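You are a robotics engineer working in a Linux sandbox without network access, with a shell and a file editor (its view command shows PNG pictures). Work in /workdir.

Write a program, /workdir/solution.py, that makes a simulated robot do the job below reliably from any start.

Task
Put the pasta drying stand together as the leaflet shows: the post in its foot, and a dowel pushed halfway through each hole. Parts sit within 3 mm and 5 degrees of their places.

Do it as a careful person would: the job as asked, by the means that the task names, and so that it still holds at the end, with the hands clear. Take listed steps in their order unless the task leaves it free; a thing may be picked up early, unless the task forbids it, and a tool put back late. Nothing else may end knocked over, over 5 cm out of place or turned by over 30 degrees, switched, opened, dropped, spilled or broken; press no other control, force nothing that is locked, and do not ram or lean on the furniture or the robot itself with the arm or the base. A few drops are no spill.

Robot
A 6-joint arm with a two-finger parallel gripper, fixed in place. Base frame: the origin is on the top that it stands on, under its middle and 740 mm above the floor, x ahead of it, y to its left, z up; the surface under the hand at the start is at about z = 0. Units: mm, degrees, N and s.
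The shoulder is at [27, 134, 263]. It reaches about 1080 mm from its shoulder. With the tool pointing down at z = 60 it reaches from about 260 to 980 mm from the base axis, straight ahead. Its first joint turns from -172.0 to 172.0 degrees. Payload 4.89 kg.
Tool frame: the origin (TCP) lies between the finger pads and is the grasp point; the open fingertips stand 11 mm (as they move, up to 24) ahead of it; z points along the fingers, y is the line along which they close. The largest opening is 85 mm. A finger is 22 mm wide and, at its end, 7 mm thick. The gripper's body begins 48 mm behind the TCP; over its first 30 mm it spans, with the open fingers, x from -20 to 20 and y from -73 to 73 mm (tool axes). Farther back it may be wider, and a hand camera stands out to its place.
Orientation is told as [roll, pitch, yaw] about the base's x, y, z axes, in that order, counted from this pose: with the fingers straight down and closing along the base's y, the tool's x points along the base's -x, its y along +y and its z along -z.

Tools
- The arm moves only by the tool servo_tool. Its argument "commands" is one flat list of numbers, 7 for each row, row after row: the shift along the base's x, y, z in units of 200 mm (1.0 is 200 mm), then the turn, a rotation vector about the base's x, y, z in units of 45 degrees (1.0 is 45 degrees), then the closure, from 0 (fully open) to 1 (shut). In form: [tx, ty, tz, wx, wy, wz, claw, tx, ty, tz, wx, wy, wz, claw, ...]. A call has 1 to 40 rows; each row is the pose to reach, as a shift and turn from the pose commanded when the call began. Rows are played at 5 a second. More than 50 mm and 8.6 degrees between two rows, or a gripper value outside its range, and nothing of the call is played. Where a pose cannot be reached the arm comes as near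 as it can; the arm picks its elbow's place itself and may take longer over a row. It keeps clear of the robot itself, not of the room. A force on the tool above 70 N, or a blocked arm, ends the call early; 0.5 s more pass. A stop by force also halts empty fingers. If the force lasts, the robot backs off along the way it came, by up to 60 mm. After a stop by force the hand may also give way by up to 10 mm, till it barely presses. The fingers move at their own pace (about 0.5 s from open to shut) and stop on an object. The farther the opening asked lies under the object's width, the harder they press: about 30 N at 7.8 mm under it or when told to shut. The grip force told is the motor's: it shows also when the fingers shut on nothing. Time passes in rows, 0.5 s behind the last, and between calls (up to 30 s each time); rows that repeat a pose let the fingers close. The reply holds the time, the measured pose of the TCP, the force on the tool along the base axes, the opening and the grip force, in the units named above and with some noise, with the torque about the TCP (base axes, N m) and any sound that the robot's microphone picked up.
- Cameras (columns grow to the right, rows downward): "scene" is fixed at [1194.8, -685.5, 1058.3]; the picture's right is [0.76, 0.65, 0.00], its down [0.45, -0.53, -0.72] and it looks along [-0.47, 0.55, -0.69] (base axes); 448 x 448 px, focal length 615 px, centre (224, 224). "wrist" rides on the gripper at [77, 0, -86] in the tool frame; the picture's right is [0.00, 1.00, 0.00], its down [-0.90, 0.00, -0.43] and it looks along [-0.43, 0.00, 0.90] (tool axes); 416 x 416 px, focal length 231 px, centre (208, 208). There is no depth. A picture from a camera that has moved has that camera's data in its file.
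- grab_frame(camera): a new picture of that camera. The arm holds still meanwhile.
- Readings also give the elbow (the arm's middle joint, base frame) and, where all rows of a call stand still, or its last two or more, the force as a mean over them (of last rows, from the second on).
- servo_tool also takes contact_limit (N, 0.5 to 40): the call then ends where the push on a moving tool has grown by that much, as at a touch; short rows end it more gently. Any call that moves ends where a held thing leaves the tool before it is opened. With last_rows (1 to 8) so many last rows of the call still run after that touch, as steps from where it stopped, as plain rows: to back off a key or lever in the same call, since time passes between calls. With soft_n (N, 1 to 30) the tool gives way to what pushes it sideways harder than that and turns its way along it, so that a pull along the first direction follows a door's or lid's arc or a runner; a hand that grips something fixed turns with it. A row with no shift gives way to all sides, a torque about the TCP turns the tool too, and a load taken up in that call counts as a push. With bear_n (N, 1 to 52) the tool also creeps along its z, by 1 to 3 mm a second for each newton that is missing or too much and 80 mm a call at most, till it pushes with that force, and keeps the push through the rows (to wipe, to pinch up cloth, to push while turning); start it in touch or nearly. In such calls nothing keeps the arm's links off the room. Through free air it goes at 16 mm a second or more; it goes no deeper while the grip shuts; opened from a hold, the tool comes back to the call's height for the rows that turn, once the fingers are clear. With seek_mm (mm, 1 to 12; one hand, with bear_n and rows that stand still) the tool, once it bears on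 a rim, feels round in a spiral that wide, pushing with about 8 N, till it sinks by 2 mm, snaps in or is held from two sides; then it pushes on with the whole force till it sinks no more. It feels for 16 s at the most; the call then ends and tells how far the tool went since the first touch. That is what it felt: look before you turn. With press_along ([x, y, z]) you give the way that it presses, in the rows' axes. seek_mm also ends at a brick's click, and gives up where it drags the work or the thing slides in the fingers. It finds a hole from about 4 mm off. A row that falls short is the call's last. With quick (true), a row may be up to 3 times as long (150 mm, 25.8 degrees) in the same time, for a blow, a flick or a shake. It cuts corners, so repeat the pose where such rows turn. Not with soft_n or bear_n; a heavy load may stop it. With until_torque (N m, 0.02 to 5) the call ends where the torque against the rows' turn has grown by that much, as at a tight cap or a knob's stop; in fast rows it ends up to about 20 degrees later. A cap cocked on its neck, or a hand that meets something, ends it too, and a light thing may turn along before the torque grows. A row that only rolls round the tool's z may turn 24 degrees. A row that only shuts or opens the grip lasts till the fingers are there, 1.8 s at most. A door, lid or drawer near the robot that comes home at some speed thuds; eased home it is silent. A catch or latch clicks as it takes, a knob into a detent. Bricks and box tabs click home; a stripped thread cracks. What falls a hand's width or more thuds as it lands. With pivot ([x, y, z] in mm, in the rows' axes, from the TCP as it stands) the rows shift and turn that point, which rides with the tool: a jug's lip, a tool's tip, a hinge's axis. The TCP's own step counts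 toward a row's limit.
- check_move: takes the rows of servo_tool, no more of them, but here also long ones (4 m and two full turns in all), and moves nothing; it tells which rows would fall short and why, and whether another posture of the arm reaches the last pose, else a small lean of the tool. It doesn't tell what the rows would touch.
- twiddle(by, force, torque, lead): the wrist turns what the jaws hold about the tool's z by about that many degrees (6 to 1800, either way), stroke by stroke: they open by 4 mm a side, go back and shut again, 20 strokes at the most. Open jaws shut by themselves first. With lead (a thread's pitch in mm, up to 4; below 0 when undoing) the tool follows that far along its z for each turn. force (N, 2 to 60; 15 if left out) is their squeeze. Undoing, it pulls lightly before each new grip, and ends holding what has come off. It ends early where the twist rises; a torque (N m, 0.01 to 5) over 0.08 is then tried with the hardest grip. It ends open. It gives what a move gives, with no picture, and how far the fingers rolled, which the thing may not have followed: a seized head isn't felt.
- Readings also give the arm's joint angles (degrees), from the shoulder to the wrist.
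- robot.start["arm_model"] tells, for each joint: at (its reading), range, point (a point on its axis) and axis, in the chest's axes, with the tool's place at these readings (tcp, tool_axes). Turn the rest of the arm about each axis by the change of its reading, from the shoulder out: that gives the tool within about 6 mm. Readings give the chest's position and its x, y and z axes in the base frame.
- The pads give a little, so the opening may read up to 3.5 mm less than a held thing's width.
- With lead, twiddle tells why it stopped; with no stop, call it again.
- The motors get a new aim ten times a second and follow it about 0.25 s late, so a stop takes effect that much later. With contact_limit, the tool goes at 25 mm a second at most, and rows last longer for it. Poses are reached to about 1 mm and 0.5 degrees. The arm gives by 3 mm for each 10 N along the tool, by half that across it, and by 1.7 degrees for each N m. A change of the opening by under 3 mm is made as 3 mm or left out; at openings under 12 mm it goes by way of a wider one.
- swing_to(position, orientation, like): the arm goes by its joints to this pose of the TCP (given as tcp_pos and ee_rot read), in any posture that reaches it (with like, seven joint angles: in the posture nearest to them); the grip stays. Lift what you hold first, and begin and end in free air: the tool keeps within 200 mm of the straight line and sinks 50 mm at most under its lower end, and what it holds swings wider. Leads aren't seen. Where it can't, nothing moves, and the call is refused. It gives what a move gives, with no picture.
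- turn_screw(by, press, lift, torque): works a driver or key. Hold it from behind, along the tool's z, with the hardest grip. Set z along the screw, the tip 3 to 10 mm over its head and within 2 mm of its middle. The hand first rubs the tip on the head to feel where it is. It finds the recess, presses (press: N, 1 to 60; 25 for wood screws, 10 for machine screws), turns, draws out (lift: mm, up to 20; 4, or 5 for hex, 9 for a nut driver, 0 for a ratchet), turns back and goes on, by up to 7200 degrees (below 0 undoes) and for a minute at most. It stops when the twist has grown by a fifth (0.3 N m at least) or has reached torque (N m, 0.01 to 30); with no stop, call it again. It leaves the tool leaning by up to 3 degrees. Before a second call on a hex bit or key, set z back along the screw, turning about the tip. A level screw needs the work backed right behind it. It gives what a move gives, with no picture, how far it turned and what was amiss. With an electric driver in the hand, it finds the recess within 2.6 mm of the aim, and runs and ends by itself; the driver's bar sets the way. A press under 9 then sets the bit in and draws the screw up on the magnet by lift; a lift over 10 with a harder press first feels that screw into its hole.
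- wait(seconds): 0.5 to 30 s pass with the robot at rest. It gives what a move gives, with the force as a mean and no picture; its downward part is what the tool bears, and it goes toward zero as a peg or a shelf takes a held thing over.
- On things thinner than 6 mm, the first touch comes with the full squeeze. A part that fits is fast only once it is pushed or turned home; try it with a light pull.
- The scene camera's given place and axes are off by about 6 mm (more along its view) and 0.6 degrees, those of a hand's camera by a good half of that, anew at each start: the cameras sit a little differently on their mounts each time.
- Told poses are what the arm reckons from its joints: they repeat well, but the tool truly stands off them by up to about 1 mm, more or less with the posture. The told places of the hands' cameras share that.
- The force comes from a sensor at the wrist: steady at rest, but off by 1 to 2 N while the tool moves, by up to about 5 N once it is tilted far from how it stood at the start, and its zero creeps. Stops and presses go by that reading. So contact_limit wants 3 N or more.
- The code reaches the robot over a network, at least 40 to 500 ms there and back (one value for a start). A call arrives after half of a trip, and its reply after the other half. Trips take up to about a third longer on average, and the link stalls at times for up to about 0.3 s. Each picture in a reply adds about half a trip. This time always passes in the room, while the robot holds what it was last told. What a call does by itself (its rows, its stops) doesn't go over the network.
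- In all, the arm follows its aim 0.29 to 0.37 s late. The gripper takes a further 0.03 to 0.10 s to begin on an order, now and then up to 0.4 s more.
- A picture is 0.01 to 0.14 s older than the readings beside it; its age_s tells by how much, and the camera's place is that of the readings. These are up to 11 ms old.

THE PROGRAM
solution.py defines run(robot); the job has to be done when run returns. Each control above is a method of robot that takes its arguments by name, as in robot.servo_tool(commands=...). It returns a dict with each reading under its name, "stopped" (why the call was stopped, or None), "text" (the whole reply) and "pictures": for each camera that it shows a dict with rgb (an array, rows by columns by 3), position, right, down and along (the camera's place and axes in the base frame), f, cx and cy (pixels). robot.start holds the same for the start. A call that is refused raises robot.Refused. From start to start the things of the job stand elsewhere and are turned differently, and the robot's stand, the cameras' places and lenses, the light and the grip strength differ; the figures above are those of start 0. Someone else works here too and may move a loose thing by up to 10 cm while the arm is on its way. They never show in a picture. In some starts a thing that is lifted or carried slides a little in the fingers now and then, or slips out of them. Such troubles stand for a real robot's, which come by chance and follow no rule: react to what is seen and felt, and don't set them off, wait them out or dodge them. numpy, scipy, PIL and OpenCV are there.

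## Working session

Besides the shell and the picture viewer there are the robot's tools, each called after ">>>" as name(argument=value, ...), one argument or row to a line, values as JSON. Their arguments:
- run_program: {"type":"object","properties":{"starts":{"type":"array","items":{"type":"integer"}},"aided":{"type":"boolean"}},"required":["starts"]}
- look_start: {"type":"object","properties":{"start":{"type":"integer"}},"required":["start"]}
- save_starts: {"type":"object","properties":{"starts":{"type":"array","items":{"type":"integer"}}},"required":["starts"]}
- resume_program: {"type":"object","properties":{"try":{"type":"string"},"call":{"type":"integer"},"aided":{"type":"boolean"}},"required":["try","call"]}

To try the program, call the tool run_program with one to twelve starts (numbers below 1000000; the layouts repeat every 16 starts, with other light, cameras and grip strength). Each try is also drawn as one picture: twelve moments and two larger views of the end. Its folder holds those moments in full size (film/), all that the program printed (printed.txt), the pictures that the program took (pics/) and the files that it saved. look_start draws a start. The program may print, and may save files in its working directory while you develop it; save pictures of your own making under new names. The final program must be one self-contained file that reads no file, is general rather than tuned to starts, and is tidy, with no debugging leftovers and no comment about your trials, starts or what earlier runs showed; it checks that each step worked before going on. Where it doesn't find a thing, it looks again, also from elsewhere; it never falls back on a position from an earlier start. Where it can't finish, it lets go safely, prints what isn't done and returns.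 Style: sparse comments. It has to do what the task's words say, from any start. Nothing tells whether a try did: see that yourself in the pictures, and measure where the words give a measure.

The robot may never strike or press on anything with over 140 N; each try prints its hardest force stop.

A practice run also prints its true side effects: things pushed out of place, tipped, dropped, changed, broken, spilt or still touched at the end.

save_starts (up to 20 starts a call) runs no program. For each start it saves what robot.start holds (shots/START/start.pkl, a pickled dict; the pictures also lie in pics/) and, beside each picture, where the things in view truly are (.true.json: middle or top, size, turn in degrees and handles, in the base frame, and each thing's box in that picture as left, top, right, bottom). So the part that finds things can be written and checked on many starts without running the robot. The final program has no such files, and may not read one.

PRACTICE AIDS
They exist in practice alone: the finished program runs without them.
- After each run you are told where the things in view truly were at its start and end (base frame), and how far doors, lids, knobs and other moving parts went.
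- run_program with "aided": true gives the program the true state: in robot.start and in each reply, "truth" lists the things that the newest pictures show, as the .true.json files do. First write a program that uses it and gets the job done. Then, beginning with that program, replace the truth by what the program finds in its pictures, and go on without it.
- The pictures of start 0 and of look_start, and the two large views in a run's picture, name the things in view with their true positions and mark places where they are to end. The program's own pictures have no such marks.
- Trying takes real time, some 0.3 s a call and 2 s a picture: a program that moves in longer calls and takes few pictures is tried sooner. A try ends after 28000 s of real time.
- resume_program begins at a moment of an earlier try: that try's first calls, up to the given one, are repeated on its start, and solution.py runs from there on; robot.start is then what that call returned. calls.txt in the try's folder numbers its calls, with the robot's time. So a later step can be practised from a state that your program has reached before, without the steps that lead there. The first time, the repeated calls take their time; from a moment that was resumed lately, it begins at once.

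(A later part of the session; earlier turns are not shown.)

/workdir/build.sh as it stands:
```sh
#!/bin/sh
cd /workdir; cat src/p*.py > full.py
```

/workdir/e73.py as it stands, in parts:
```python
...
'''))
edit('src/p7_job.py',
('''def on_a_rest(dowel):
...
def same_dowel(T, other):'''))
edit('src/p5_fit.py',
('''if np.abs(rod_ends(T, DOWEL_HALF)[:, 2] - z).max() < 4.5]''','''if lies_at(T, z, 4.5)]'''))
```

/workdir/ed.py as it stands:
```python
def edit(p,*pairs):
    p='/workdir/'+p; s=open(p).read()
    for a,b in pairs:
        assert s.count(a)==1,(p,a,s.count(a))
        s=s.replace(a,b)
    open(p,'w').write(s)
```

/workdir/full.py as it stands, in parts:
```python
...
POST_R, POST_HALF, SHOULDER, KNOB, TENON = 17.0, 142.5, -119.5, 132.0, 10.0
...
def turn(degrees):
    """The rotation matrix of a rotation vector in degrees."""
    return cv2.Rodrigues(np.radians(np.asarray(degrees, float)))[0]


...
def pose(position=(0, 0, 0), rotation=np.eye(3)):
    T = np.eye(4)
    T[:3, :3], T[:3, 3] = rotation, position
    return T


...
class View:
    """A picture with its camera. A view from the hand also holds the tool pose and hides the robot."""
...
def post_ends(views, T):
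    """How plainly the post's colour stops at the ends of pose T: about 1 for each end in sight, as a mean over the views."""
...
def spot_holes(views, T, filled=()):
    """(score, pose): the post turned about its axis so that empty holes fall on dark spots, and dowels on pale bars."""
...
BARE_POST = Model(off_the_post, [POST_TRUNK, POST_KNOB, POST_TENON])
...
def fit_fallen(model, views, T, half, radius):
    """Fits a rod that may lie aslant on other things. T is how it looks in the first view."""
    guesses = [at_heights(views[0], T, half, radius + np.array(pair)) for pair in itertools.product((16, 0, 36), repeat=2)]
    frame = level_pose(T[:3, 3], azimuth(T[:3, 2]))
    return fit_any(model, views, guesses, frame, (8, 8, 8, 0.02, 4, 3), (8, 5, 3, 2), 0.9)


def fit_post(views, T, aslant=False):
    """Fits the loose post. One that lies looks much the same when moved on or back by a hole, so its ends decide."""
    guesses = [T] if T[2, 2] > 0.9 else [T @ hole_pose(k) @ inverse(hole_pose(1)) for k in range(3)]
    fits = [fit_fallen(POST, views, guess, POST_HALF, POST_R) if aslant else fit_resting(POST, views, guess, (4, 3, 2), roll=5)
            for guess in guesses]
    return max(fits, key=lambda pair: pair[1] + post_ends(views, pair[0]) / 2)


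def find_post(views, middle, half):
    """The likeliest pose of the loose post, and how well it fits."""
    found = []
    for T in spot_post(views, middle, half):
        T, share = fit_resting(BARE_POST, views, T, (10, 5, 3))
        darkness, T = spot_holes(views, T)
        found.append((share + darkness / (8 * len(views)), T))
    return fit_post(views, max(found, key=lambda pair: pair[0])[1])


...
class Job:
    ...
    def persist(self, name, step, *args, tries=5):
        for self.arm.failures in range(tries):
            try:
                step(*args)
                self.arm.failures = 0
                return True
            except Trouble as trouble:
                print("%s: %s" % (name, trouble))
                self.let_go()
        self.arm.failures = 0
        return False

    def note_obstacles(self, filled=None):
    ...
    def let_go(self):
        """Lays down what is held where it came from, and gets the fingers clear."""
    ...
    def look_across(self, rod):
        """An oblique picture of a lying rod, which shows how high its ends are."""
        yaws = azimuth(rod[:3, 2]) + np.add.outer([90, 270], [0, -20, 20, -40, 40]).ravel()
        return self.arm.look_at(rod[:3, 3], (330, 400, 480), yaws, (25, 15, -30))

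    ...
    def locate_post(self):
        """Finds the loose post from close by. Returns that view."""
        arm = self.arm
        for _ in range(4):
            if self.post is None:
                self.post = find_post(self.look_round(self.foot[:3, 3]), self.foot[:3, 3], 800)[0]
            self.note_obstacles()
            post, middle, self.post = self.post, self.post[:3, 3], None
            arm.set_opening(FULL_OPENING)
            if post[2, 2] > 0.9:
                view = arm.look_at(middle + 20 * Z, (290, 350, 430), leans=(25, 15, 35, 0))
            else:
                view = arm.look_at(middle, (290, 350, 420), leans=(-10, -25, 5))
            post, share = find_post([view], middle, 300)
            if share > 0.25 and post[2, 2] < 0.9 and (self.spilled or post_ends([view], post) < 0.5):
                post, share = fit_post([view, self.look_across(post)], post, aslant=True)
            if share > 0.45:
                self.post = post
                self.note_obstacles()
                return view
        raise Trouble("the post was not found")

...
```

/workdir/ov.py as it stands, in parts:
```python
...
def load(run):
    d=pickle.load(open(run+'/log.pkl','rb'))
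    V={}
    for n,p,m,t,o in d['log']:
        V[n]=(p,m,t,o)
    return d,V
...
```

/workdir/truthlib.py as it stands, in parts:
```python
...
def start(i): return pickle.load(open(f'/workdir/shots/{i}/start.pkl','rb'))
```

```bash
cd /workdir && python summ.py 037; for s in 156 159; do echo == $s; grep -n -B22 -A3 'did not come up' runs/037_start$s/out.txt | head -70 | cut -c1-260; done
```

```text
037_start154 moved {'leaflet': 22} dowels 0.0 0.0 0.0 0.0 1.0 1.4 post 0 {'lower_post': 1, 'wriggle': 1, 'aim': 11, 'shift_dowel': 2, 'centre_dowel': 4, 'straighten': 0, 'let_go': 5}
037_start155 moved {} dowels 0.0 0.0 0.0 0.0 0.0 0.0 post 0 {'lower_post': 1, 'wriggle': 0, 'aim': 10, 'shift_dowel': 3, 'centre_dowel': 6, 'straighten': 0, 'let_go': 6}
037_start156 moved {'round foot': 3} dowels 1.0 1.0 0.0 1.0 1.4 1.0 post 0 {'lower_post': 5, 'wriggle': 8, 'aim': 10, 'shift_dowel': 3, 'centre_dowel': 5, 'straighten': 0, 'let_go': 8}
037_start157 moved {} dowels 1.4 0.0 1.0 1.0 1.0 1.0 post 0 {'lower_post': 1, 'wriggle': 1, 'aim': 10, 'shift_dowel': 4, 'centre_dowel': 4, 'straighten': 0, 'let_go': 5}
037_start159 moved {'post block': 4} dowels 1.0 1.0 0.0 0.0 0.0 1.0 post 0 {'lower_post': 1, 'wriggle': 0, 'aim': 10, 'shift_dowel': 3, 'centre_dowel': 5, 'straighten': 0, 'let_go': 6}
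== 156
49-      fit POST [47, 49] share 0.37 moved [-3.7  2.5 -6.5] [-0.   4.6  2. ] ERR [ 1.1  9.4 -4.4] yaw 124.7/75.2 true 178.0 tilt 86.6 true 82
50-      fit POST [47, 49] share 0.58 moved [  1.6   7.1 -16.2] [-0.  -2.5 -0.9] ERR [ 2.7 22.8 -7.4] yaw -168.1/77.8 true 178.0 tilt 91.8 true 82
51-      fit POST [47, 49] share 0.57 moved [-4.2  3.7 -8.6] [-0.  -5.4 -2.1] ERR [ 2.7 22.8 -7.4] yaw -166.2/77.9 true 178.0 tilt 91.9 true 82
52-      fit POST [47, 49] share 0.52 moved [  2.7   7.6 -18.3] [-0.   4.2  2.3] ERR [ 6.4 19.5  1.4] yaw -144.8/79.0 true 178.0 tilt 94.2 true 82
53-      fit POST [47, 49] share 0.45 moved [-0.1  1.7 -4.2] [-0.   5.2  2.9] ERR [ 9.  44.4 -4.6] yaw 177.2/79.6 true 178.0 tilt 95.2 true 82
54-      fit POST [47, 49] share 0.46 moved [-6.  -2.4  5.1] [-0.   2.5  1.7] ERR [ 9.3 44.2 -3.9] yaw 178.2/79.9 true 178.0 tilt 95.7 true 82
55-      fit POST [47, 49] share 0.35 moved [ -2.4   5.1 -12.1] [-0.   0.8  0.4] ERR [ 7.1 31.8 -2.9] yaw 159.6/75.1 true 178.0 tilt 86.3 true 82
56-      fit POST [47, 49] share 0.42 moved [ 0.1 -1.2  2.8] [-0.   7.4  3.9] ERR [ 8.4 43.4 -5.3] yaw 175.1/79.1 true 178.0 tilt 94.1 true 82
57-      fit POST [47, 49] share 0.47 moved [-4.1 -4.8 10.6] [-0.   4.7  2.6] ERR [ 8.3 45.1 -6.4] yaw 176.2/79.3 true 178.0 tilt 94.7 true 82
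58-      fit POST [47, 49] share 0.32 moved [-4.9  1.4 -3.9] [-0.   1.8  0.7] ERR [ 6.6 28.8 -2.4] yaw 154.8/73.9 true 178.0 tilt 83.8 true 82
59-      fit POST [47, 49] share 0.46 moved [  1.1   6.5 -14.6] [-0.   1.1  1.1] ERR [ 8.8 45.4 -5.5] yaw 177.6/79.7 true 178.0 tilt 95.4 true 82
60-      fit POST [47, 49] share 0.45 moved [-6.5 -0.2 -0.5] [-0.   1.   1.2] ERR [11.6 44.1  0.5] yaw -176.9/81.2 true 178.0 tilt 98.2 true 82
61-      fit POST [47, 49] share 0.41 moved [ -3.4   4.2 -11.3] [0.  1.4 1. ] ERR [12.5 31.1  8.1] yaw 169.8/77.7 true 178.0 tilt 91.4 true 82
62-    > plan_post [] #49 103s
63-      = [ -4.8  -3.1 -19.3] z [ 0.6  0.4 -0.7] [-0.3 -0.6 -0.8] aside False
64-    fit POST [52] share 0.77 moved [ 0.2 -0.5 -0. ] [-3.9 -0.  -0.7] ERR [ 0.8 -0.  -1.3] yaw -4.2/73.0 true 178.0 tilt 82.5 true 82
65-    fit POST [47, 52] share 0.78 moved [-1.1 -0.8  0.3] [ 0.  -0.  -0.4] ERR [1.  0.1 0. ] yaw -4.4/73.0 true 178.0 tilt 82.5 true 82
66-    > take [34.0] #52 110s
67-      #53 [433.4 590.1  64.9] F [-1.5 -0.9 -2.1] w 46.4 T [0.04, -0.12, 0.09]
68-      #54 [423.3 570.7  37.2] F [-1.7 -0.9 -1.8] w 46.4 T [-0.05, -0.11, 0.11]
69-      #55 [423.5 570.4  37.1] F [-1.6 -0.9 -1.5] w 33.1 T [-0.08, -0.08, 0.09]
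70-      #56 STOP stopped in row 5: the held thing left the tool; the commanded pose is now the measured one ['tcp_pos: [430.0, 585.0, 84.1]', 'ft_force: [-1.7, -1.0, -1.9]', 'grip_width: 0.0', 'joint angles: [49.8, 62.8, 0.0, 45.3, 70.9, 99.3, -23.5]', 'stopp
71:      !! it did not come up
72:    !! it did not come up
73:  !! it did not come up
74-> let_go [] #56 116s
75-  > note_spill [] #56 116s
76-  > release [14.0] #56 116s
== 159
49-      fit POST [47, 49] share 0.48 moved [ 5.2  0.2 -6.6] [ 0.  -1.9 -0.1] ERR [ 7.  -7.9 10.9] yaw -137.3/141.5 true -129.0 tilt 80.1 true 90
50-      fit POST [47, 49] share 0.38 moved [ 8.   0.3 -3.8] [ 0.  -6.1  0.5] ERR [-2.  -1.1 21.5] yaw -130.2/141.5 true -129.0 tilt 88.2 true 90
51-      fit POST [47, 49] share 0.76 moved [ -0.2  -1.  -16.5] [-0.  -6.7  0.2] ERR [-0.6 -0.2  1.6] yaw -128.4/141.0 true -129.0 tilt 90.6 true 90
52-      fit POST [47, 49] share 0.49 moved [ 10.8   0.  -11.9] [ 0.  -6.4  0.5] ERR [ 3.4 -5.7 22.4] yaw -134.1/141.7 true -129.0 tilt 83.6 true 90
53-      fit POST [47, 49] share 0.66 moved [  5.5  -0.4 -13. ] [-0.   0.2 -0.2] ERR [-18.4  13.5   3. ] yaw -129.0/141.0 true -129.0 tilt 90.2 true 90
54-      fit POST [47, 49] share 0.66 moved [-1.6  0.  -5. ] [-0. -3. -0.] ERR [-18.4  13.5   3. ] yaw -129.0/141.0 true -129.0 tilt 90.2 true 90
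55-      fit POST [47, 49] share 0.42 moved [ 3.6  0.3 -4.6] [ 0.  -3.7  0.1] ERR [-8.9  4.3 20.3] yaw -130.2/141.5 true -129.0 tilt 81.7 true 90
56-      fit POST [47, 49] share 0.66 moved [ 5.3 -0.  -5.5] [-0.   3.5 -0.3] ERR [-18.4  13.5   3. ] yaw -129.0/141.0 true -129.0 tilt 90.1 true 90
57-      fit POST [47, 49] share 0.66 moved [-1.8  0.4  2.9] [-0.   0.2 -0.2] ERR [-18.4  13.5   2.9] yaw -128.9/141.0 true -129.0 tilt 90.2 true 90
58-      fit POST [47, 49] share 0.51 moved [-6.5  1.   7.4] [ 0.  -0.8  0.1] ERR [-2.1 -1.5 25.1] yaw -130.2/141.7 true -129.0 tilt 81.0 true 90
59-      fit POST [47, 49] share 0.52 moved [ 8.8  0.5 -1.5] [-0.  -7.4  0.4] ERR [-19.4  12.6  23.4] yaw -129.2/141.4 true -129.0 tilt 86.9 true 90
60-      fit POST [47, 49] share 0.53 moved [1.  0.8 4.3] [-0.  -9.6  0.6] ERR [-19.5  12.7  22.2] yaw -129.1/141.4 true -129.0 tilt 87.6 true 90
61-      fit POST [47, 49] share 0.45 moved [-10.1   0.6   1.6] [-0.   4.6 -0.2] ERR [-2.6 -1.9 38.8] yaw -128.0/141.0 true -129.0 tilt 94.6 true 90
62-    > plan_post [] #49 111s
63-      = [-11.6   7.8 -15.2] z [ 0.7 -0.5 -0.6] [ 0.3 -0.5 -0.8] aside False
64-    fit POST [52] share 0.67 moved [ 1.4 -0.8 -0.1] [-4.5 -0.   0.5] ERR [-1.2  1.3  1.5] yaw -127.9/141.5 true -129.0 tilt 90.6 true 90
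65-    fit POST [47, 52] share 0.72 moved [ 0.4 -0.2 -0.7] [-0.3 -0.5  0.9] ERR [-0.6  0.8  1. ] yaw -128.7/141.3 true -129.0 tilt 90.0 true 90
66-    > take [34.0] #52 118s
67-      #53 [314.7 329.6  59.2] F [-0.9 -1.9  1.4] w 46.3 T [0.33, -0.07, 0.13]
68-      #54 [326.1 312.   31. ] F [-1.3 -2.2  2. ] w 46.3 T [0.39, -0.1, 0.18]
69-      #55 [326.  312.1  31. ] F [-1.8 -2.1  1.9] w 33.6 T [0.39, -0.17, 0.23]
70-      #56 STOP stopped in row 8: the held thing left the tool; the commanded pose is now the measured one ['tcp_pos: [315.2, 329.5, 99.6]', 'ft_force: [-1.8, -3.0, 1.1]', 'mean force: [-1.96, -2.78, 1.22]', 'grip_width: 0.0', 'joint angles: [52.6, 23.4, 0.0
71:      !! it did not come up
72:    !! it did not come up
73:  !! it did not come up
74-> let_go [] #56 125s
75-  > note_spill [] #56 125s
76-  > release [14.0] #56 125s
```

View /workdir/runs/037_start156/film.png

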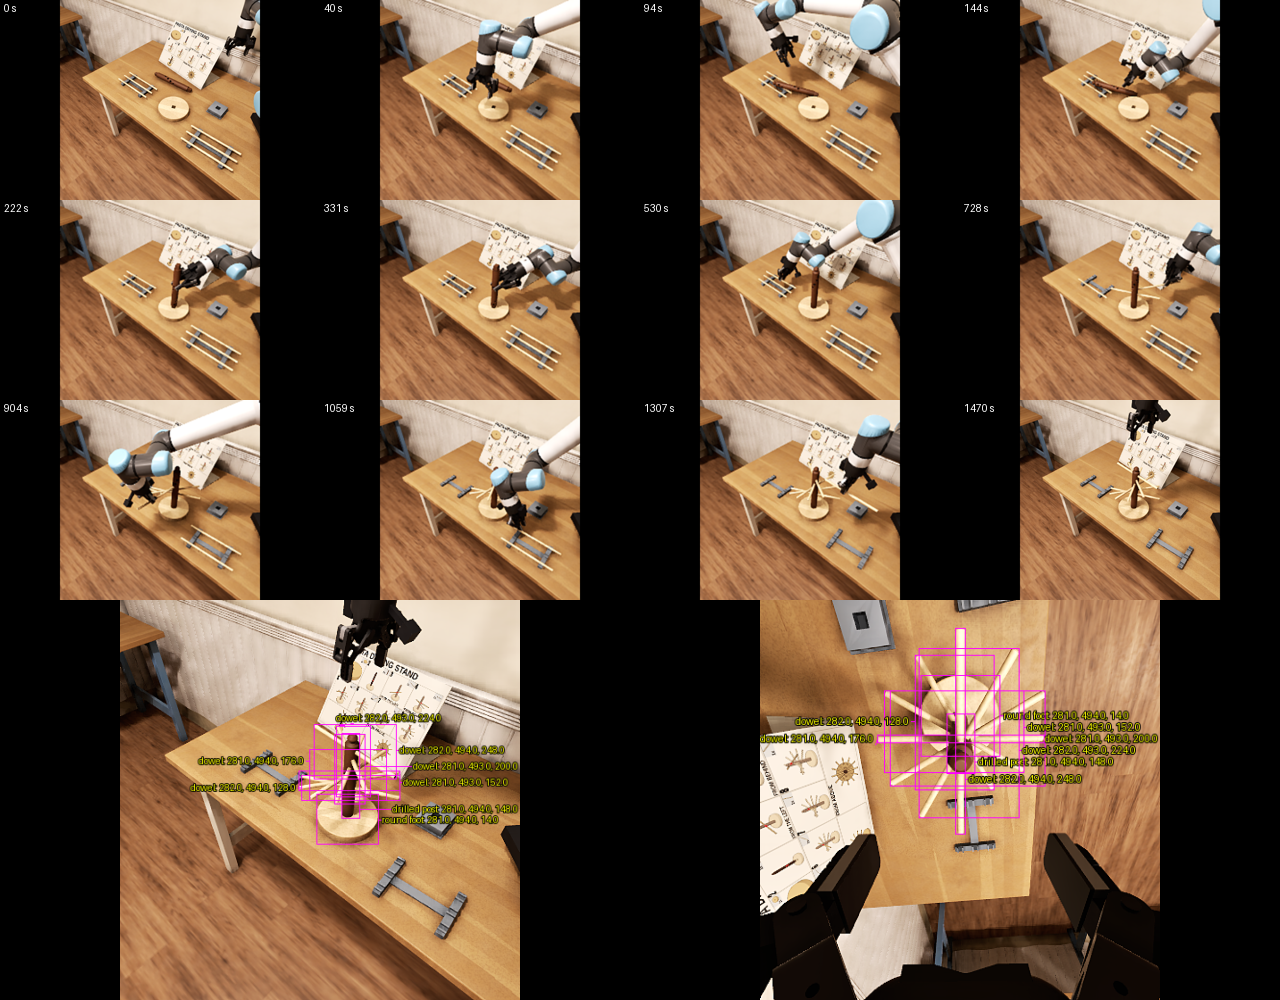

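```bash
cd /workdir && awk 'NR>76' runs/037_start156/out.txt | grep -v '^ *fit POST \[[0-9]*, ' | head -150 | cut -c1-210 | grep -v '#[0-9]* \[' | head -80
```

```text
> seat_post [] #58 118s
  > take_post [] #58 118s
    > locate_post [] #58 118s
      find_post [61] [433.8 600.7  17. ]ERR [  4.8   5.7 -17. ]  0.62
      > look_across [] #61 121s
    > plan_post [] #63 126s
      = [-6.4 -3.4 23.4] z [ 0.8  0.4 -0.4] [ 0.2  0.5 -0.8] aside False
    fit POST [66] share 0.47 moved [-0.3 -0.4  0.1] [-3.  -0.   0.5] ERR [ 0.4 -3.1 -2. ] yaw 148.3/-107.8 true 178.0 tilt 98.5 true 82
    > take [34.0] #66 135s
  > look_at_held_post [] #72 148s
    fit HELD_POST [72] share 0.63 moved [ 0.3  0.7 -0.1] [ 0.1 -0.3 -3.2] ERR [ 2.  -1.8 -0.4] yaw -149.5/-60.0 true -150.0 tilt 89.7 true 90
  fit DISC [72] share 0.98 moved [ 0.3  0.6 -0. ] [ 0.  0. -0.] ERR [ 1.4  0.6 -0.1] yaw -20.6/123.9 true 69.0 tilt 0.0 true 0
  fit FOOT [72] share 0.92 moved [-0.1 -0.1 -0. ] [-0.  -0.  -0.3] ERR [ 1.3  0.6 -0.2] yaw -20.9/121.9 true 69.0 tilt 0.0 true 0
  > look_at_held_post [] #75 164s
    fit HELD_POST [75] share 0.53 moved [ 0.4 -0.   2.2] [-0.2  0.7  0.2] ERR [ 1.1 -0.6  4.3] yaw 69.6/81.2 true -53.0 tilt 0.7 true 180
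    fit HELD_POST [75] share 0.56 moved [0.1 0.6 1.9] [ 1.3 -2.2 -4.9] ERR [ 1.1 -0.8  3.9] yaw 64.5/89.7 true -53.0 tilt 1.4 true 180
    fit HELD_POST [75] share 0.54 moved [0.1 0.1 2.4] [-2.1  3.9 -2.7] ERR [ 1.2 -0.6  4.5] yaw 66.7/68.0 true -53.0 tilt 0.5 true 180
    fit HELD_POST [75] share 0.55 moved [-0.   1.1  1.8] [ 2.7 -5.6 -9.9] ERR [ 1.3 -0.8  3.7] yaw 59.5/92.0 true -53.0 tilt 1.8 true 180
    fit HELD_POST [75] share 0.52 moved [-0.2  0.4  2. ] [-3.4  5.8 -2.3] ERR [ 0.8 -0.1  4.4] yaw 67.1/-76.7 true -53.0 tilt 1.3 true 180
  > lower_post [] #75 164s
    #77 STOP stopped in row 13: the force on the tool changed by as much as was asked; the commanded pose now lies on the row's line, as far along as the tool got ['tcp_pos: [280.8, 485.8, 188.8]', 'ft_force: [
    > wriggle [] #77 170s
    > wriggle [] #86 225s
    = False
  > look_at_held_post [] #97 263s
    fit HELD_POST [97] share 0.54 moved [ 0.1 -0.4  0.6] [ 0.6 -0.8  1.7] ERR [ 1.1 -0.5  2.6] yaw 71.0/-80.0 true -40.0 tilt 0.7 true 179
    fit HELD_POST [97] share 0.53 moved [-0.  -0.2  0.6] [ 2.7 -3.6  0.4] ERR [ 1.2 -0.7  2.5] yaw 69.7/-101.7 true -40.0 tilt 0.2 true 179
    fit HELD_POST [97] share 0.55 moved [-0.   0.1  0.4] [-1.4  2.1 -0.3] ERR [ 0.9 -0.2  2.5] yaw 69.0/-77.1 true -40.0 tilt 1.2 true 179
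    fit HELD_POST [97] share 0.51 moved [-0.2  0.6  0.5] [ 4.5 -6.4 -3.7] ERR [ 1.  -0.7  2.3] yaw 65.6/114.8 true -40.0 tilt 0.4 true 179
    fit HELD_POST [97] share 0.49 moved [-0.1  0.3 -1.2] [-2.9  4.6 -3.2] ERR [0.9 0.3 1. ] yaw 66.1/-72.9 true -40.0 tilt 2.3 true 179
  > lower_post [] #97 263s
    #99 STOP stopped in row 14: the force on the tool changed by as much as was asked; the commanded pose now lies on the row's line, as far along as the tool got ['tcp_pos: [281.6, 486.6, 186.6]', 'ft_force: [
    > wriggle [] #99 271s
    > wriggle [] #108 330s
    = False
  > look_at_held_post [] #120 382s
    fit HELD_POST [120] share 0.59 moved [ 0.3 -0.3  1.4] [ 1.2 -1.7  3.7] ERR [ 2.3 -1.8 -0.9] yaw -116.3/-30.0 true -124.0 tilt 87.5 true 93
    fit HELD_POST [120] share 0.58 moved [ 0.2 -0.2  1.8] [ 3.5 -4.6  2.5] ERR [ 2.6 -2.  -0.8] yaw -116.9/-30.0 true -124.0 tilt 87.8 true 93
    fit HELD_POST [120] share 0.58 moved [ 0.2 -0.3  1.6] [-1.   1.1  3. ] ERR [ 2.5 -1.9 -1. ] yaw -115.8/-30.1 true -124.0 tilt 87.1 true 93
    fit HELD_POST [120] share 0.57 moved [0.1 0.  0.8] [ 5.5 -7.4  0.8] ERR [ 1.6 -1.5 -0.7] yaw -117.7/-30.0 true -124.0 tilt 88.3 true 93
    fit HELD_POST [120] share 0.56 moved [-0.  -0.3  0.5] [-3.1  4.   1.5] ERR [ 1.6 -1.5 -1. ] yaw -115.4/-30.2 true -124.0 tilt 86.6 true 93
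  fit DISC [120] share 0.99 moved [ 1.6  0.8 -0. ] [-0. -0. -0.] ERR [ 1.6  0.3 -0.2] yaw -20.6/123.7 true 69.0 tilt 0.0 true 0
  fit FOOT [120] share 0.91 moved [-0.  -0.1 -0.1] [-0.  -0.  -2.3] ERR [ 1.6  0.2 -0.2] yaw -22.9/123.5 true 69.0 tilt 0.0 true 0
  > look_at_held_post [] #122 398s
    fit HELD_POST [122] share 0.51 moved [ 0.  -0.4  0.4] [-0.1  0.4  1.5] ERR [0.5 0.  2.6] yaw 70.7/64.7 true -43.0 tilt 0.6 true 180
    fit HELD_POST [122] share 0.49 moved [ 0.1  0.2 -0.8] [ 1.9 -2.8 -2.2] ERR [0.5 0.3 1.4] yaw 67.0/73.8 true -43.0 tilt 0.8 true 180
    fit HELD_POST [122] share 0.55 moved [-0.  -0.4  1. ] [-2.   3.2  1.4] ERR [0.5 0.2 3.3] yaw 70.6/0.5 true -43.0 tilt 0.4 true 180
    fit HELD_POST [122] share 0.49 moved [ 0.   0.6 -0.8] [ 3.7 -5.9 -4.3] ERR [0.5 0.3 1.3] yaw 64.8/83.7 true -43.0 tilt 1.2 true 180
    fit HELD_POST [122] share 0.47 moved [-0.3  0.3 -1.1] [-3.3  5.5 -2.9] ERR [0.3 0.7 1.4] yaw 66.3/-68.2 true -43.0 tilt 1.5 true 180
  > lower_post [] #122 398s
    #124 STOP stopped in row 13: the force on the tool changed by as much as was asked; the commanded pose now lies on the row's line, as far along as the tool got ['tcp_pos: [280.5, 486.0, 185.5]', 'ft_force: 
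    > wriggle [] #124 406s
    > wriggle [] #133 462s
    = False
  > look_at_held_post [] #144 495s
    fit HELD_POST [144] share 0.52 moved [ 0.2  0.2 -0. ] [ 0.3 -0.6 -1. ] ERR [0.5 0.8 2. ] yaw 68.6/-78.7 true -44.0 tilt 0.4 true 179
    fit HELD_POST [144] share 0.51 moved [ 0.1  0.5 -0.2] [ 2.1 -3.6 -3.2] ERR [0.5 0.7 1.8] yaw 66.3/81.7 true -44.0 tilt 0.0 true 179
    fit HELD_POST [144] share 0.51 moved [ 0.   0.2 -0.1] [-1.3  1.8 -0.6] ERR [0.3 1.  2.1] yaw 69.0/-81.1 true -44.0 tilt 1.5 true 179
    fit HELD_POST [144] share 0.47 moved [-0.1  0.8  0. ] [ 3.7 -6.7 -5.1] ERR [0.6 0.5 1.9] yaw 64.4/100.1 true -44.0 tilt 0.6 true 179
    fit HELD_POST [144] share 0.54 moved [-0.3  0.3 -0.1] [-2.7  3.9 -0.6] ERR [0.2 1.2 2.3] yaw 68.9/-82.5 true -44.0 tilt 3.0 true 179
  > lower_post [] #144 495s
    #146 STOP stopped in row 10: the force on the tool changed by as much as was asked; the commanded pose now lies on the row's line, as far along as the tool got ['tcp_pos: [281.2, 486.0, 190.9]', 'ft_force: 
    > wriggle [] #146 500s
    > wriggle [] #155 555s
    = False
  !! the tenon did not go into the socket
> let_go [] #164 587s
  > note_spill [] #164 587s
  > release [46] #167 612s
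> seat_post [] #169 615s
  > take_post [] #169 615s
    > locate_post [] #169 615s
      find_post [172] [430.  589.5  17. ]ERR [  2.    0.5 -16. ]  0.67
      > look_across [] #172 619s
```

```bash
cd /workdir && cat t_post.py; cat ov.py | head -30; ls runs | tail -30
```

```text
import sys,glob,pickle,re,time
from full import *
import full as F
np.set_printoptions(precision=1,suppress=True)
for d in sorted(glob.glob('runs/%s_start*'%sys.argv[1])):
    try: L=pickle.load(open(d+'/log.pkl','rb'))
    except Exception: continue
    log={e[0]:e for e in L['log']}; ns=sorted(log)
    txt=open(d+'/out.txt').read().split('\n')
    for i,l in enumerate(txt):
        m=re.match(r' *find_post \[(\d+)\]',l)
        if not m: continue
        n=int(m.group(1)); v=View(*log[n][1:])
        tr=[t for t in log[n][1].get('truth') or [] if t['name']=='drilled post']
        if not tr: continue
        c=np.array(tr[0]['centre'],float); t0=time.time()
        T=find_post([v],c*(1,1,1),300,0.25)
        if T is None: print(d,n,None); continue
        sh=[round(fit_resting(POST,[v],T@hole_pose(k)@inverse(hole_pose(1)),(4,3,2),roll=5)[1],2) for k in range(3)]
        s='%s %d err %s shares %s ends %.2f up %d'%(d[5:],n,T[:3,3]-c,sh,post_ends([v],T),T[2,2]>.9)
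        if 'look_across' in txt[i+1]:
            v2=View(*log[ns[ns.index(n)+1]][1:]); t0=time.time()
            T,share=fit_post([v,v2],T,True)
            s+=' | two %s %.2f %.1fs'%(T[:3,3]-c,share,time.time()-t0)
        print(s)
import sys
from dbg import *
import full as F
def load(run):
    d=pickle.load(open(run+'/log.pkl','rb'))
    V={}
    for n,p,m,t,o in d['log']:
        V[n]=(p,m,t,o)
    return d,V
def view(V,n,mount=None):
    p,m,t,o=V[n]; v=View(p,m if mount is None else mount,t,o); v.truth=p.get('truth'); return v
if __name__=='__main__':
    d,V=load(sys.argv[1]); ims=[]
    for a in sys.argv[2:]:
        n=int(a); v=view(V,n)
        items={}
        for f in d['fits']:
            if n in f[1] and f[0]!='STAND' and not any(x.startswith('find_') for x in f[8]): items[f[0]]=(getattr(F,f[0]),f[6])
        ims.append(draw(v,list(items.values())))
    save(ims,min(2,len(ims)))
031_start131
031_start132
032_start133
032_start134
032_start137
032_start145
033_start135
033_start139
033_start140
033_start141
033_start142
033_start143
033_start144
033_start146
034_start147
034_start148
034_start149
034_start150
035_start148
035_start151
035_start152
035_start153
035_start154
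035_start158
036_start158
037_start154
037_start155
037_start156
037_start157
037_start159
```

```bash
cd /workdir && cat > t_flip.py <<'E'
import sys,glob,pickle,re,time
from full import *
import full as F
np.set_printoptions(precision=1,suppress=True)
for d in sorted(sum([glob.glob('runs/%s_start*'%a) for a in sys.argv[1:]],[])):
    try: L=pickle.load(open(d+'/log.pkl','rb'))
    except Exception: continue
    log={e[0]:e for e in L['log']}; ns=sorted(log)
    txt=open(d+'/out.txt').read().split('\n')
    for i,l in enumerate(txt):
        m=re.match(r' *find_post \[(\d+)\]',l)
        if not m or 'look_across' not in txt[i+1]: continue
        n=int(m.group(1)); v=View(*log[n][1:])
        tr=[t for t in log[n][1].get('truth') or [] if t['name']=='drilled post']
        if not tr: continue
        c=np.array(tr[0]['centre'],float); t0=time.time()
        T,sh=find_post([v],c*(1,1,1),300)
        vs=[v,View(*log[ns[ns.index(n)+1]][1:])]
        s='%s %d tilt %d'%(d[5:],n,tr[0]['tilt'])
        A,share=fit_post(vs,T,True); s+=' | old %s %.0f %.2f'%(A[:3,3]-c,np.degrees(np.arccos(A[2,2])),share)
        for G in (T,T@pose(rotation=turn(180*X))):
            t0=time.time()
            G,b=fit_fallen(BARE_POST,vs,G,POST_HALF,POST_R); dark,G=spot_holes(vs,G)
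            A,share=fit_post(vs,G,True)
            s+=' | bare %.2f dark %.1f %s %.0f %.2f e%.2f %.0fs'%(b,dark,A[:3,3]-c,np.degrees(np.arccos(A[2,2])),share,post_ends(vs,A),time.time()-t0)
        print(s,flush=True)
E
python t_flip.py 033 034 035 037
```

```text
034_start148 47 tilt 90 | old [-0.8 -0.4  0.8] 90 0.69 | bare 0.72 dark 3.9 [-0.6 -0.8  0.4] 90 0.67 e2.00 2s | bare 0.61 dark -0.2 [-2.5  0.  -1.6] 90 0.52 e2.00 2s
034_start149 47 tilt 90 | old [-1.1  0.6 -0.8] 90 0.80 | bare 0.79 dark 4.0 [-1.1  0.4 -1.1] 90 0.76 e1.50 2s | bare 0.70 dark -0.0 [-1.4 -1.1 -1.4] 90 0.52 e1.50 2s
034_start149 74 tilt 83 | old [-0.2  1.6 -0.5] 96 0.55 | bare 0.75 dark -0.1 [0.1 1.6 0.1] 96 0.52 e1.48 2s | bare 0.83 dark 4.0 [ 0.2  0.3 -0.1] 84 0.87 e1.46 2s
034_start149 101 tilt 83 | old [ 0.1  0.5 -0.1] 83 0.74 | bare 0.64 dark -0.3 [ 0.1  0.7 -0.2] 83 0.46 e1.42 3s | bare 0.65 dark 0.3 [-0.1  0.9 -1.8] 95 0.55 e1.38 2s
034_start149 261 tilt 83 | old [ 0.3  0.9 -1.2] 83 0.77 | bare 0.55 dark 1.0 [ 0.5  0.6 -1.7] 83 0.63 e1.50 3s | bare 0.58 dark 1.4 [ 0.3  1.7 -1.7] 97 0.49 e1.50 3s
034_start149 291 tilt 90 | old [-0.4  1.3  0.4] 90 0.86 | bare 0.89 dark 4.0 [-0.4  1.2  0.1] 90 0.77 e1.93 2s | bare 0.82 dark -0.0 [-0.1  3.3  0.1] 90 0.52 e2.00 2s
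034_start150 47 tilt 90 | old [1.4 0.2 0.4] 90 0.72 | bare 0.76 dark 3.9 [1.3 1.4 0.3] 89 0.67 e1.77 2s | bare 0.75 dark -0.3 [-0.1  0.1 -2.9] 90 0.52 e1.77 2s
034_start150 158 tilt 90 | old [ 1.5 -0.8 -0.4] 90 0.76 | bare 0.72 dark 4.0 [ 1.3 -0.9 -1.6] 90 0.60 e1.50 2s | bare 0.70 dark 0.2 [ 0.4 -0.7 -1.3] 89 0.56 e1.50 3s
035_start148 47 tilt 90 | old [-2.6 -0.5 -0.8] 89 0.53 | bare 0.73 dark -0.3 [-1.4 -0.7  1.3] 89 0.52 e1.50 3s | bare 0.77 dark 4.0 [-0.8 -0.2  0.1] 91 0.81 e1.50 3s
035_start151 62 tilt 90 | old [-0.6  0.4  0.9] 90 0.90 | bare 0.90 dark 3.8 [-0.5  0.5  0.4] 90 0.89 e1.99 2s | bare 0.86 dark 0.0 [ 0.5  0.3 -1. ] 90 0.56 e1.96 2s
035_start152 55 tilt 90 | old [ 0.  -0.  -0.6] 90 0.69 | bare 0.66 dark 4.0 [ 0.  -0.2 -0.9] 90 0.62 e1.50 2s | bare 0.60 dark -0.1 [ 1.  -0.4 -1.7] 89 0.47 e1.50 2s
035_start152 72 tilt 90 | old [-0.2 -0.4 -0. ] 91 0.84 | bare 0.88 dark 4.0 [-0.2  0.4 -0.7] 90 0.66 e1.43 2s | bare 0.79 dark -0.0 [-0.2  1.3 -0.3] 89 0.46 e1.45 2s
035_start153 62 tilt 90 | old [-4.7 -4.3 12.3] 96 0.50 | bare 0.88 dark 4.0 [ 0.3 -0.9  0.5] 89 0.68 e1.50 3s | bare 0.62 dark -0.0 [ 0.4 -0.6  0.2] 90 0.46 e1.50 3s
035_start153 73 tilt 90 | old [ 0.5 -1.1  0.9] 90 0.88 | bare 0.92 dark 4.0 [ 0.5 -1.1  1. ] 90 0.88 e1.45 2s | bare 0.84 dark -0.0 [ 0.2 -0.3  0.1] 90 0.55 e1.22 3s
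035_start154 63 tilt 90 | old [ 0.3 -0.5 -0.2] 90 0.87 | bare 0.86 dark 3.9 [ 0.2 -0.3 -0.4] 91 0.75 e2.00 2s | bare 0.78 dark -0.1 [ 0.1 -1.3 -0.4] 89 0.62 e2.00 2s
035_start158 77 tilt 90 | old [ 0.6 -0.5  0.7] 90 0.78 | bare 0.82 dark 3.7 [ 0.4 -0.7  0.3] 90 0.71 e1.92 3s | bare 0.73 dark -0.0 [-0.3  0.4  0.3] 90 0.49 e1.98 3s
037_start154 64 tilt 90 | old [ 0.8 -0.   0.5] 90 0.88 | bare 0.90 dark 4.0 [ 0.8 -0.   0.5] 90 0.88 e2.00 2s | bare 0.84 dark -0.0 [ 1.2 -1.2  0.3] 90 0.52 e2.00 3s
037_start155 52 tilt 90 | old [0.9 1.9 1.3] 90 0.81 | bare 0.70 dark 0.3 [-0.4  3.8  1.9] 88 0.54 e0.89 3s | bare 0.66 dark 0.0 [ 6.2  9.7 11.5] 91 0.38 e0.81 3s
037_start156 47 tilt 82 | old [-0.2 -0.  -2.7] 83 0.60 | bare 0.87 dark 4.0 [ 0.1  0.5 -2.1] 83 0.74 e1.50 3s | bare 0.79 dark 0.0 [-0.4 -1.5 -2.4] 97 0.54 e1.50 2s
037_start156 61 tilt 82 | old [ 0.7 -3.5 -2. ] 98 0.61 | bare 0.74 dark -0.1 [ 1.1 -2.5 -1.8] 98 0.45 e1.38 2s | bare 0.78 dark 4.0 [ 1.6 -0.6 -0.9] 82 0.81 e1.36 2s
037_start156 172 tilt 82 | old [ 0.3 -2.2 -0.3] 98 0.51 | bare 0.88 dark -0.3 [ 0.4 -2.3 -0.6] 98 0.49 e1.31 2s | bare 0.88 dark 4.0 [ 1.  -0.3  0.3] 82 0.87 e1.35 2s
037_start157 48 tilt 90 | old [ 0.9  0.3 -0.9] 90 0.94 | bare 0.96 dark 4.0 [ 1.1  0.5 -1.2] 90 0.88 e1.50 2s | bare 0.93 dark -0.0 [ 1.7  0.8 -1.3] 90 0.55 e1.50 2s
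037_start159 47 tilt 90 | old [-0.7 -0.4  1.6] 91 0.73 | bare 0.76 dark 3.9 [-0.6 -0.1  1.8] 91 0.77 e1.50 3s | bare 0.68 dark 0.1 [-0.7 -0.7 11.8] 83 0.39 e1.50 3s
037_start159 61 tilt 90 | old [-1.2 -0.3 -2.4] 90 0.77 | bare 0.86 dark 4.0 [-1.3 -0.3 -2.7] 90 0.75 e1.50 2s | bare 0.76 dark -0.3 [-0.2 -1.3 -3.5] 90 0.50 e1.50 2s
```

```bash
cd /workdir && for d in runs/03[2-7]*; do grep -m1 -A1 -E '^ *find_post \[[0-9]+\]' $d/out.txt | tr '\n' ' ' | awk -v d=$d '{print d, $0}' | sed 's/  */ /g' | cut -c1-150; done
```

```text
runs/032_start133 find_post [34] [ 241.6 -289.2 17. ]ERR [-0.4 0.8 -0. ] yaw > plan_post [] #34 64s 
runs/032_start134 find_post [34] [ -27. -589.2 17. ]ERR [ 1. -0.2 -0. ] yaw > plan_post [] #34 63s 
runs/032_start137 find_post [33] [ -53.4 -414.8 17. ]ERR [-0.4 -0.8 0. ] yaw > plan_post [] #33 65s 
runs/032_start145 find_post [34] [ 526. -236. 142.5]ERR [ 1. 1. -0.5] yaw > plan_post [] #34 66s 
runs/033_start135 find_post [34] [ 447.4 -200.6 17. ]ERR [-0.6 0.4 0. ] yaw > plan_post [] #34 82s 
runs/033_start139 find_post [31] [ 172.7 -525.2 17. ]ERR [-0.3 -0.2 -0. ] yaw > plan_post [] #31 71s 
runs/033_start140 find_post [34] [508.6 478.9 17. ]ERR [ 0.6 -0.1 -0. ] yaw > plan_post [] #34 75s 
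runs/033_start141 find_post [34] [583.1 -15.6 17. ]ERR [ 1.1 -0.6 0. ] yaw > plan_post [] #34 78s 
runs/033_start142 find_post [50] [ 780. -344.7 17.1]ERR [-0. 0.3 0.1] yaw > plan_post [] #50 122s 
runs/033_start143 find_post [34] [366.5 222.1 17. ]ERR [-0.5 -0.9 -0. ] yaw > plan_post [] #34 81s 
runs/033_start144 find_post [50] [647.6 -53.9 17. ]ERR [-0.4 0.1 -0. ] yaw > plan_post [] #50 123s 
runs/033_start146 find_post [33] [-103.3 -414.4 17. ]ERR [-0.3 -0.4 -0. ] yaw > plan_post [] #33 79s 
runs/034_start147 find_post [34] [439.2 -31.5 17. ]ERR [-0.8 -0.5 0. ] yaw > plan_post [] #34 60s 
runs/034_start148 find_post [34] [ 19.1 -447.4 17. ]ERR [ 0.1 -0.4 -0. ] yaw > plan_post [] #34 63s 
runs/034_start149 find_post [34] [ 241.8 -288.8 17. ]ERR [-0.2 0.2 0. ] yaw > plan_post [] #34 62s 
runs/034_start150 find_post [34] [ -26.3 -590.3 17. ]ERR [ 1.7 -1.3 -0. ] yaw > plan_post [] #34 59s 
runs/035_start148 find_post [34] [ 18.6 -447.9 17. ]ERR [-0.4 -0.9 -0. ] yaw 0.84 > plan_post [] #34 85s 
runs/035_start151 find_post [34] [ 447.1 -201.3 17. ]ERR [-0.9 -0.3 -0. ] yaw 0.78 > plan_post [] #34 87s 
runs/035_start152 find_post [31] [ 266.7 -343.3 17. ]ERR [-0.3 0.7 0. ] yaw 0.83 > plan_post [] #31 84s 
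runs/035_start153 find_post [34] [ -52.9 -415. 17. ]ERR [ 0.1 -1. 0. ] yaw 0.80 > plan_post [] #34 76s 
runs/035_start154 find_post [50] [685.8 -30.7 17.1]ERR [-0.2 -0.7 0.1] yaw 0.94 > plan_post [] #50 131s 
runs/035_start158 find_post [50] [ 779.8 -344.9 17. ]ERR [-0.2 0.1 0. ] yaw 0.92 > plan_post [] #50 124s 
runs/037_start154 find_post [50] [685.9 -31. 17.1]ERR [-0.1 -1. 0.1] yaw 0.96 > plan_post [] #50 105s 
runs/037_start155 find_post [31] [ 173.7 -525.1 17.1]ERR [ 0.7 -0.1 0.1] yaw 0.92 > plan_post [] #31 66s 
runs/037_start156 find_post [34] [508.9 478.5 17. ]ERR [ 0.9 -0.5 0. ] yaw 0.94 > plan_post [] #34 70s 
runs/037_start157 find_post [34] [582.4 -15.7 17. ]ERR [ 0.4 -0.7 -0. ] yaw 0.90 > plan_post [] #34 74s 
runs/037_start159 find_post [34] [366.4 222.6 17. ]ERR [-0.6 -0.4 0. ] yaw 0.85 > plan_post [] #34 73s grep: runs/036_start158/out.txt: No such file or directory
```

```bash
cd /workdir && cat > e74.py <<'E'
from ed import edit
edit('src/p5_fit.py',
('''def find_post(views, middle, half):''','''def fit_fallen_post(views, T):
    """Fits a post that may lie aslant on other things, and the other way round than pose T has it."""
    rods = [fit_fallen(BARE_POST, views, T @ pose(rotation=turn(flip * X)), POST_HALF, POST_R)[0] for flip in (0, 180)]
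    _, holed = max((spot_holes(views, rod) for rod in rods), key=lambda pair: pair[0])
    return max((fit_post(views, guess, aslant=True) for guess in (T, holed)), key=lambda pair: pair[1])


def find_post(views, middle, half):'''))
edit('src/p7_job.py',
('''            if share > 0.25 and post[2, 2] < 0.9 and (self.spilled or post_ends([view], post) < 0.5):
                post, share = fit_post([view, self.look_across(post)], post, aslant=True)
''','''            doubtful = self.spilled or share < 0.7 or post_ends([view], post) < 0.5
            if doubtful and share > 0.25 and post[2, 2] < 0.9:
                post, share = fit_fallen_post([view, self.look_across(post)], post)
'''),
('''        for self.arm.failures in range(tries):
            try:
                step(*args)
                self.arm.failures = 0
                return True
            except Trouble as trouble:
                print("%s: %s" % (name, trouble))
                self.let_go()
        self.arm.failures = 0
        return False
''','''        """Does a step, again if it fails; False if it never worked."""
        for failures in range(tries):
            self.arm.failures = failures
            try:
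                step(*args)
                return True
            except Trouble as trouble:
                print("%s: %s" % (name, trouble))
                self.let_go()
        return False
'''))
E
PYTHONPATH=. python e74.py; ./build.sh; python - <<'E'
import ast,re,collections
s=open('/workdir/full.py').read(); t=ast.parse(s)
words=collections.Counter(re.findall(r'[A-Za-z_][A-Za-z_0-9]*',s))
names=set()
for n in ast.walk(t):
    if isinstance(n,(ast.FunctionDef,ast.ClassDef)): names.add(n.name)
    if isinstance(n,ast.Name) and isinstance(n.ctx,ast.Store): names.add(n.id)
    if isinstance(n,ast.Attribute) and isinstance(n.ctx,ast.Store): names.add(n.attr)
    if isinstance(n,ast.alias): names.add(n.asname or n.name)
print('once',[n for n in names if words[n]==1])
for f in ast.walk(t):
    if isinstance(f,ast.FunctionDef):
        st={n.id for n in ast.walk(f) if isinstance(n,ast.Name) and isinstance(n.ctx,ast.Store)}|{a.arg for a in f.args.args}
        ld={n.id for n in ast.walk(f) if isinstance(n,ast.Name) and isinstance(n.ctx,ast.Load)}
        u=st-ld-{'_','self'}
        if u: print(f.name,u)
L=s.split('\n')
print([(w,sum(len(l)>w for l in L)) for w in (100,110,120,125,130)])
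print([s[:m.start()].count('\n') for m in re.finditer(r'\n\n\n\n',s)])
print([i for i,l in enumerate(L) if re.match('(def|class) ',l) and L[i-1:i-3:-1]!=['','']])
E
```

```text
once ['run', 'map_coordinates']
paler {'view'}
unlike {'view'}
[(100, 193), (110, 100), (120, 31), (125, 7), (130, 1)]
[467]
[654]
```

```bash
cd /workdir && sed -i '/^from scipy.ndimage import map_coordinates$/d' src/p0_head.py && python - <<'E'
import glob
fs=sorted(glob.glob('/workdir/src/p*.py'))
for i,f in enumerate(fs):
    s=open(f).read().strip('\n')+'\n'
    open(f,'w').write(s+('\n\n' if i<len(fs)-1 else ''))
E
./build.sh; awk 'length>120 {print FILENAME": "FNR": "$0}' src/p*.py
```

```text
src/p2_room.py: 66:         """The gap to each obstacle, for each row of joint angles. At work the fingers and their load may touch the parts."""
src/p4_find.py: 39:             [np.roll(image, np.round(-way[1::-1] * radius / top.pitch).astype(int), (0, 1)) for image in (pale, top.seen)]
src/p4_find.py: 76:     """How plainly the post's colour stops at the ends of pose T: about 1 for each end in sight, as a mean over the views."""
src/p4_find.py: 128:     """Whether the post's wood is seen on both sides of a hole, and something much darker in it unless the hand hides that."""
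src/p5_fit.py: 173:     guesses = [at_heights(views[0], T, half, radius + np.array(pair)) for pair in itertools.product((16, 0, 36), repeat=2)]
src/p5_fit.py: 181:     fits = [fit_fallen(POST, views, guess, POST_HALF, POST_R) if aslant else fit_resting(POST, views, guess, (4, 3, 2), roll=5)
src/p5_fit.py: 206:     found = [fit(model, views, T, T, (40, 15, 0.1, 0.1, 0.1, 4), (14, 7, 4, 2)) for T in spot_leaflet(views, middle, 800)]
src/p5_fit.py: 238:             beside = view.sample(view.log, view.pixels(place(T, box_corners((0,), (-12, 12), np.arange(-120, 121, 3)))))[0]
src/p5_fit.py: 274:             return np.concatenate([misfits(v, T, f, v.tool @ camera) for v, f in zip(views, found)]) + x[12] * spread[12]
src/p6_arm.py: 7:     """The tool with the point between its pads, drawn back if need be to keep the shutting fingertips above the floor."""
src/p7_job.py: 78:         """After a part has got away or been put back, the loose ones are sought anew and no longer taken to lie level."""
src/p7_job.py: 169:         for along, lean, yaw, roll in itertools.product((150, 125, 100, 70), (15, 25), (0, 25, -25), np.arange(-45, 46, 9)):
src/p7_job.py: 175:             options.append((room.work_cost(way, 0) + (150 - along + abs(yaw)) / 5 + abs(roll) / 9 + swing, way + [touch]))
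src/p7_job.py: 191:         for yaw, lean, distance, spot in ((-110, -10, 330, (0, 0.25)), (-80, 0, 300, (0.5, -0.3)), (-50, 15, 230, (0, -0.4)),
src/p7_job.py: 192:                                           (-10, -30, 300, (-0.5, -0.3)), (30, -10, 200, (0, -0.4)), (60, -20, 300, (0.5, -0.4)),
src/p7_job.py: 227:             foot = fit_resting(FOOT, [view], spot_socket([view], foot[:3, 3]) if moved > 5 else foot, (3, 2, 2), roll=4)[0]
src/p7_job.py: 286:                 tools = [T @ inverse(held)] + [grip_pose(place(T, along * Z), rod_frame(T, False) @ hand_turn(*angles), 8, opening, 0)
src/p7_job.py: 292:         return cheapest(options, lambda T: self.arm.can_travel(lifted(T), 2 * radius, rod_spheres(held, POST_HALF, radius)))
src/p7_job.py: 361:         for along, slant, yaw, roll in itertools.product((40, 20, 0, 60, -25, 85, -55, -90), (45, 35, 25, 12, -5, -22, -40),
src/p7_job.py: 362:                                                          (0, 180), np.arange(0, 360, 20) if standing else np.arange(-21, 22, 7)):
src/p7_job.py: 380:                 direct = min(direct, (cost + self.seat_for(inverse(grasp) @ self.post)[0], grasp), key=lambda pair: pair[0])
src/p7_job.py: 440:         """Lowers the tenon into the socket, feeling for it if need be; True if the post's shoulder rests on the foot."""
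src/p7_job.py: 485:         """Looks down on the stand, once across each of these holes, and measures the foot and the post. Returns the views.
src/p7_job.py: 507:         post, share = fit(SEATED_POST, views, post, pivot, (0.3, 0.3, 0.3, 0.5, 0.5, 1 if self.filled else 3), (7, 4, 2))
src/p7_job.py: 553:             options.append((self.room.work_cost(way, 10, load) + abs(roll) / 2 + overhang / 8 + self.arm.whim(), (side, roll)))
src/p7_job.py: 594:         ways = [(*grip, self.EASY_ROLLS) for grip in self.GRIPS] + [(*grip, self.STEEP_ROLLS) for grip in self.GRIPS[:0:-1]]
src/p7_job.py: 621:         return self.plan_direct(k, fallen) or self.plan_move(fallen) or self.plan_direct(k, resting) or self.plan_move(resting)
src/p7_job.py: 640:             views = [arm.look_at(middle, (320, 390, 470))] + ([self.look_across(dowel)] if self.spilled or searched else [])
src/p7_job.py: 641:             seen = sorted(find_dowels(self.hide_stand(views), middle, 280), key=lambda T: np.linalg.norm(T[:3, 3] - middle))
src/p7_job.py: 652:         The post leans with the dowel's drag, so the dowel dips as much, or more in a jam, and overshoots by that lean."""
src/p7_job.py: 723:             self.take(shifted(grasp, shift), [shifted(T, shift) for T in lift], 2 * DOWEL_R, 4.5 * lies_at(dowel, DOWEL_R))
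```

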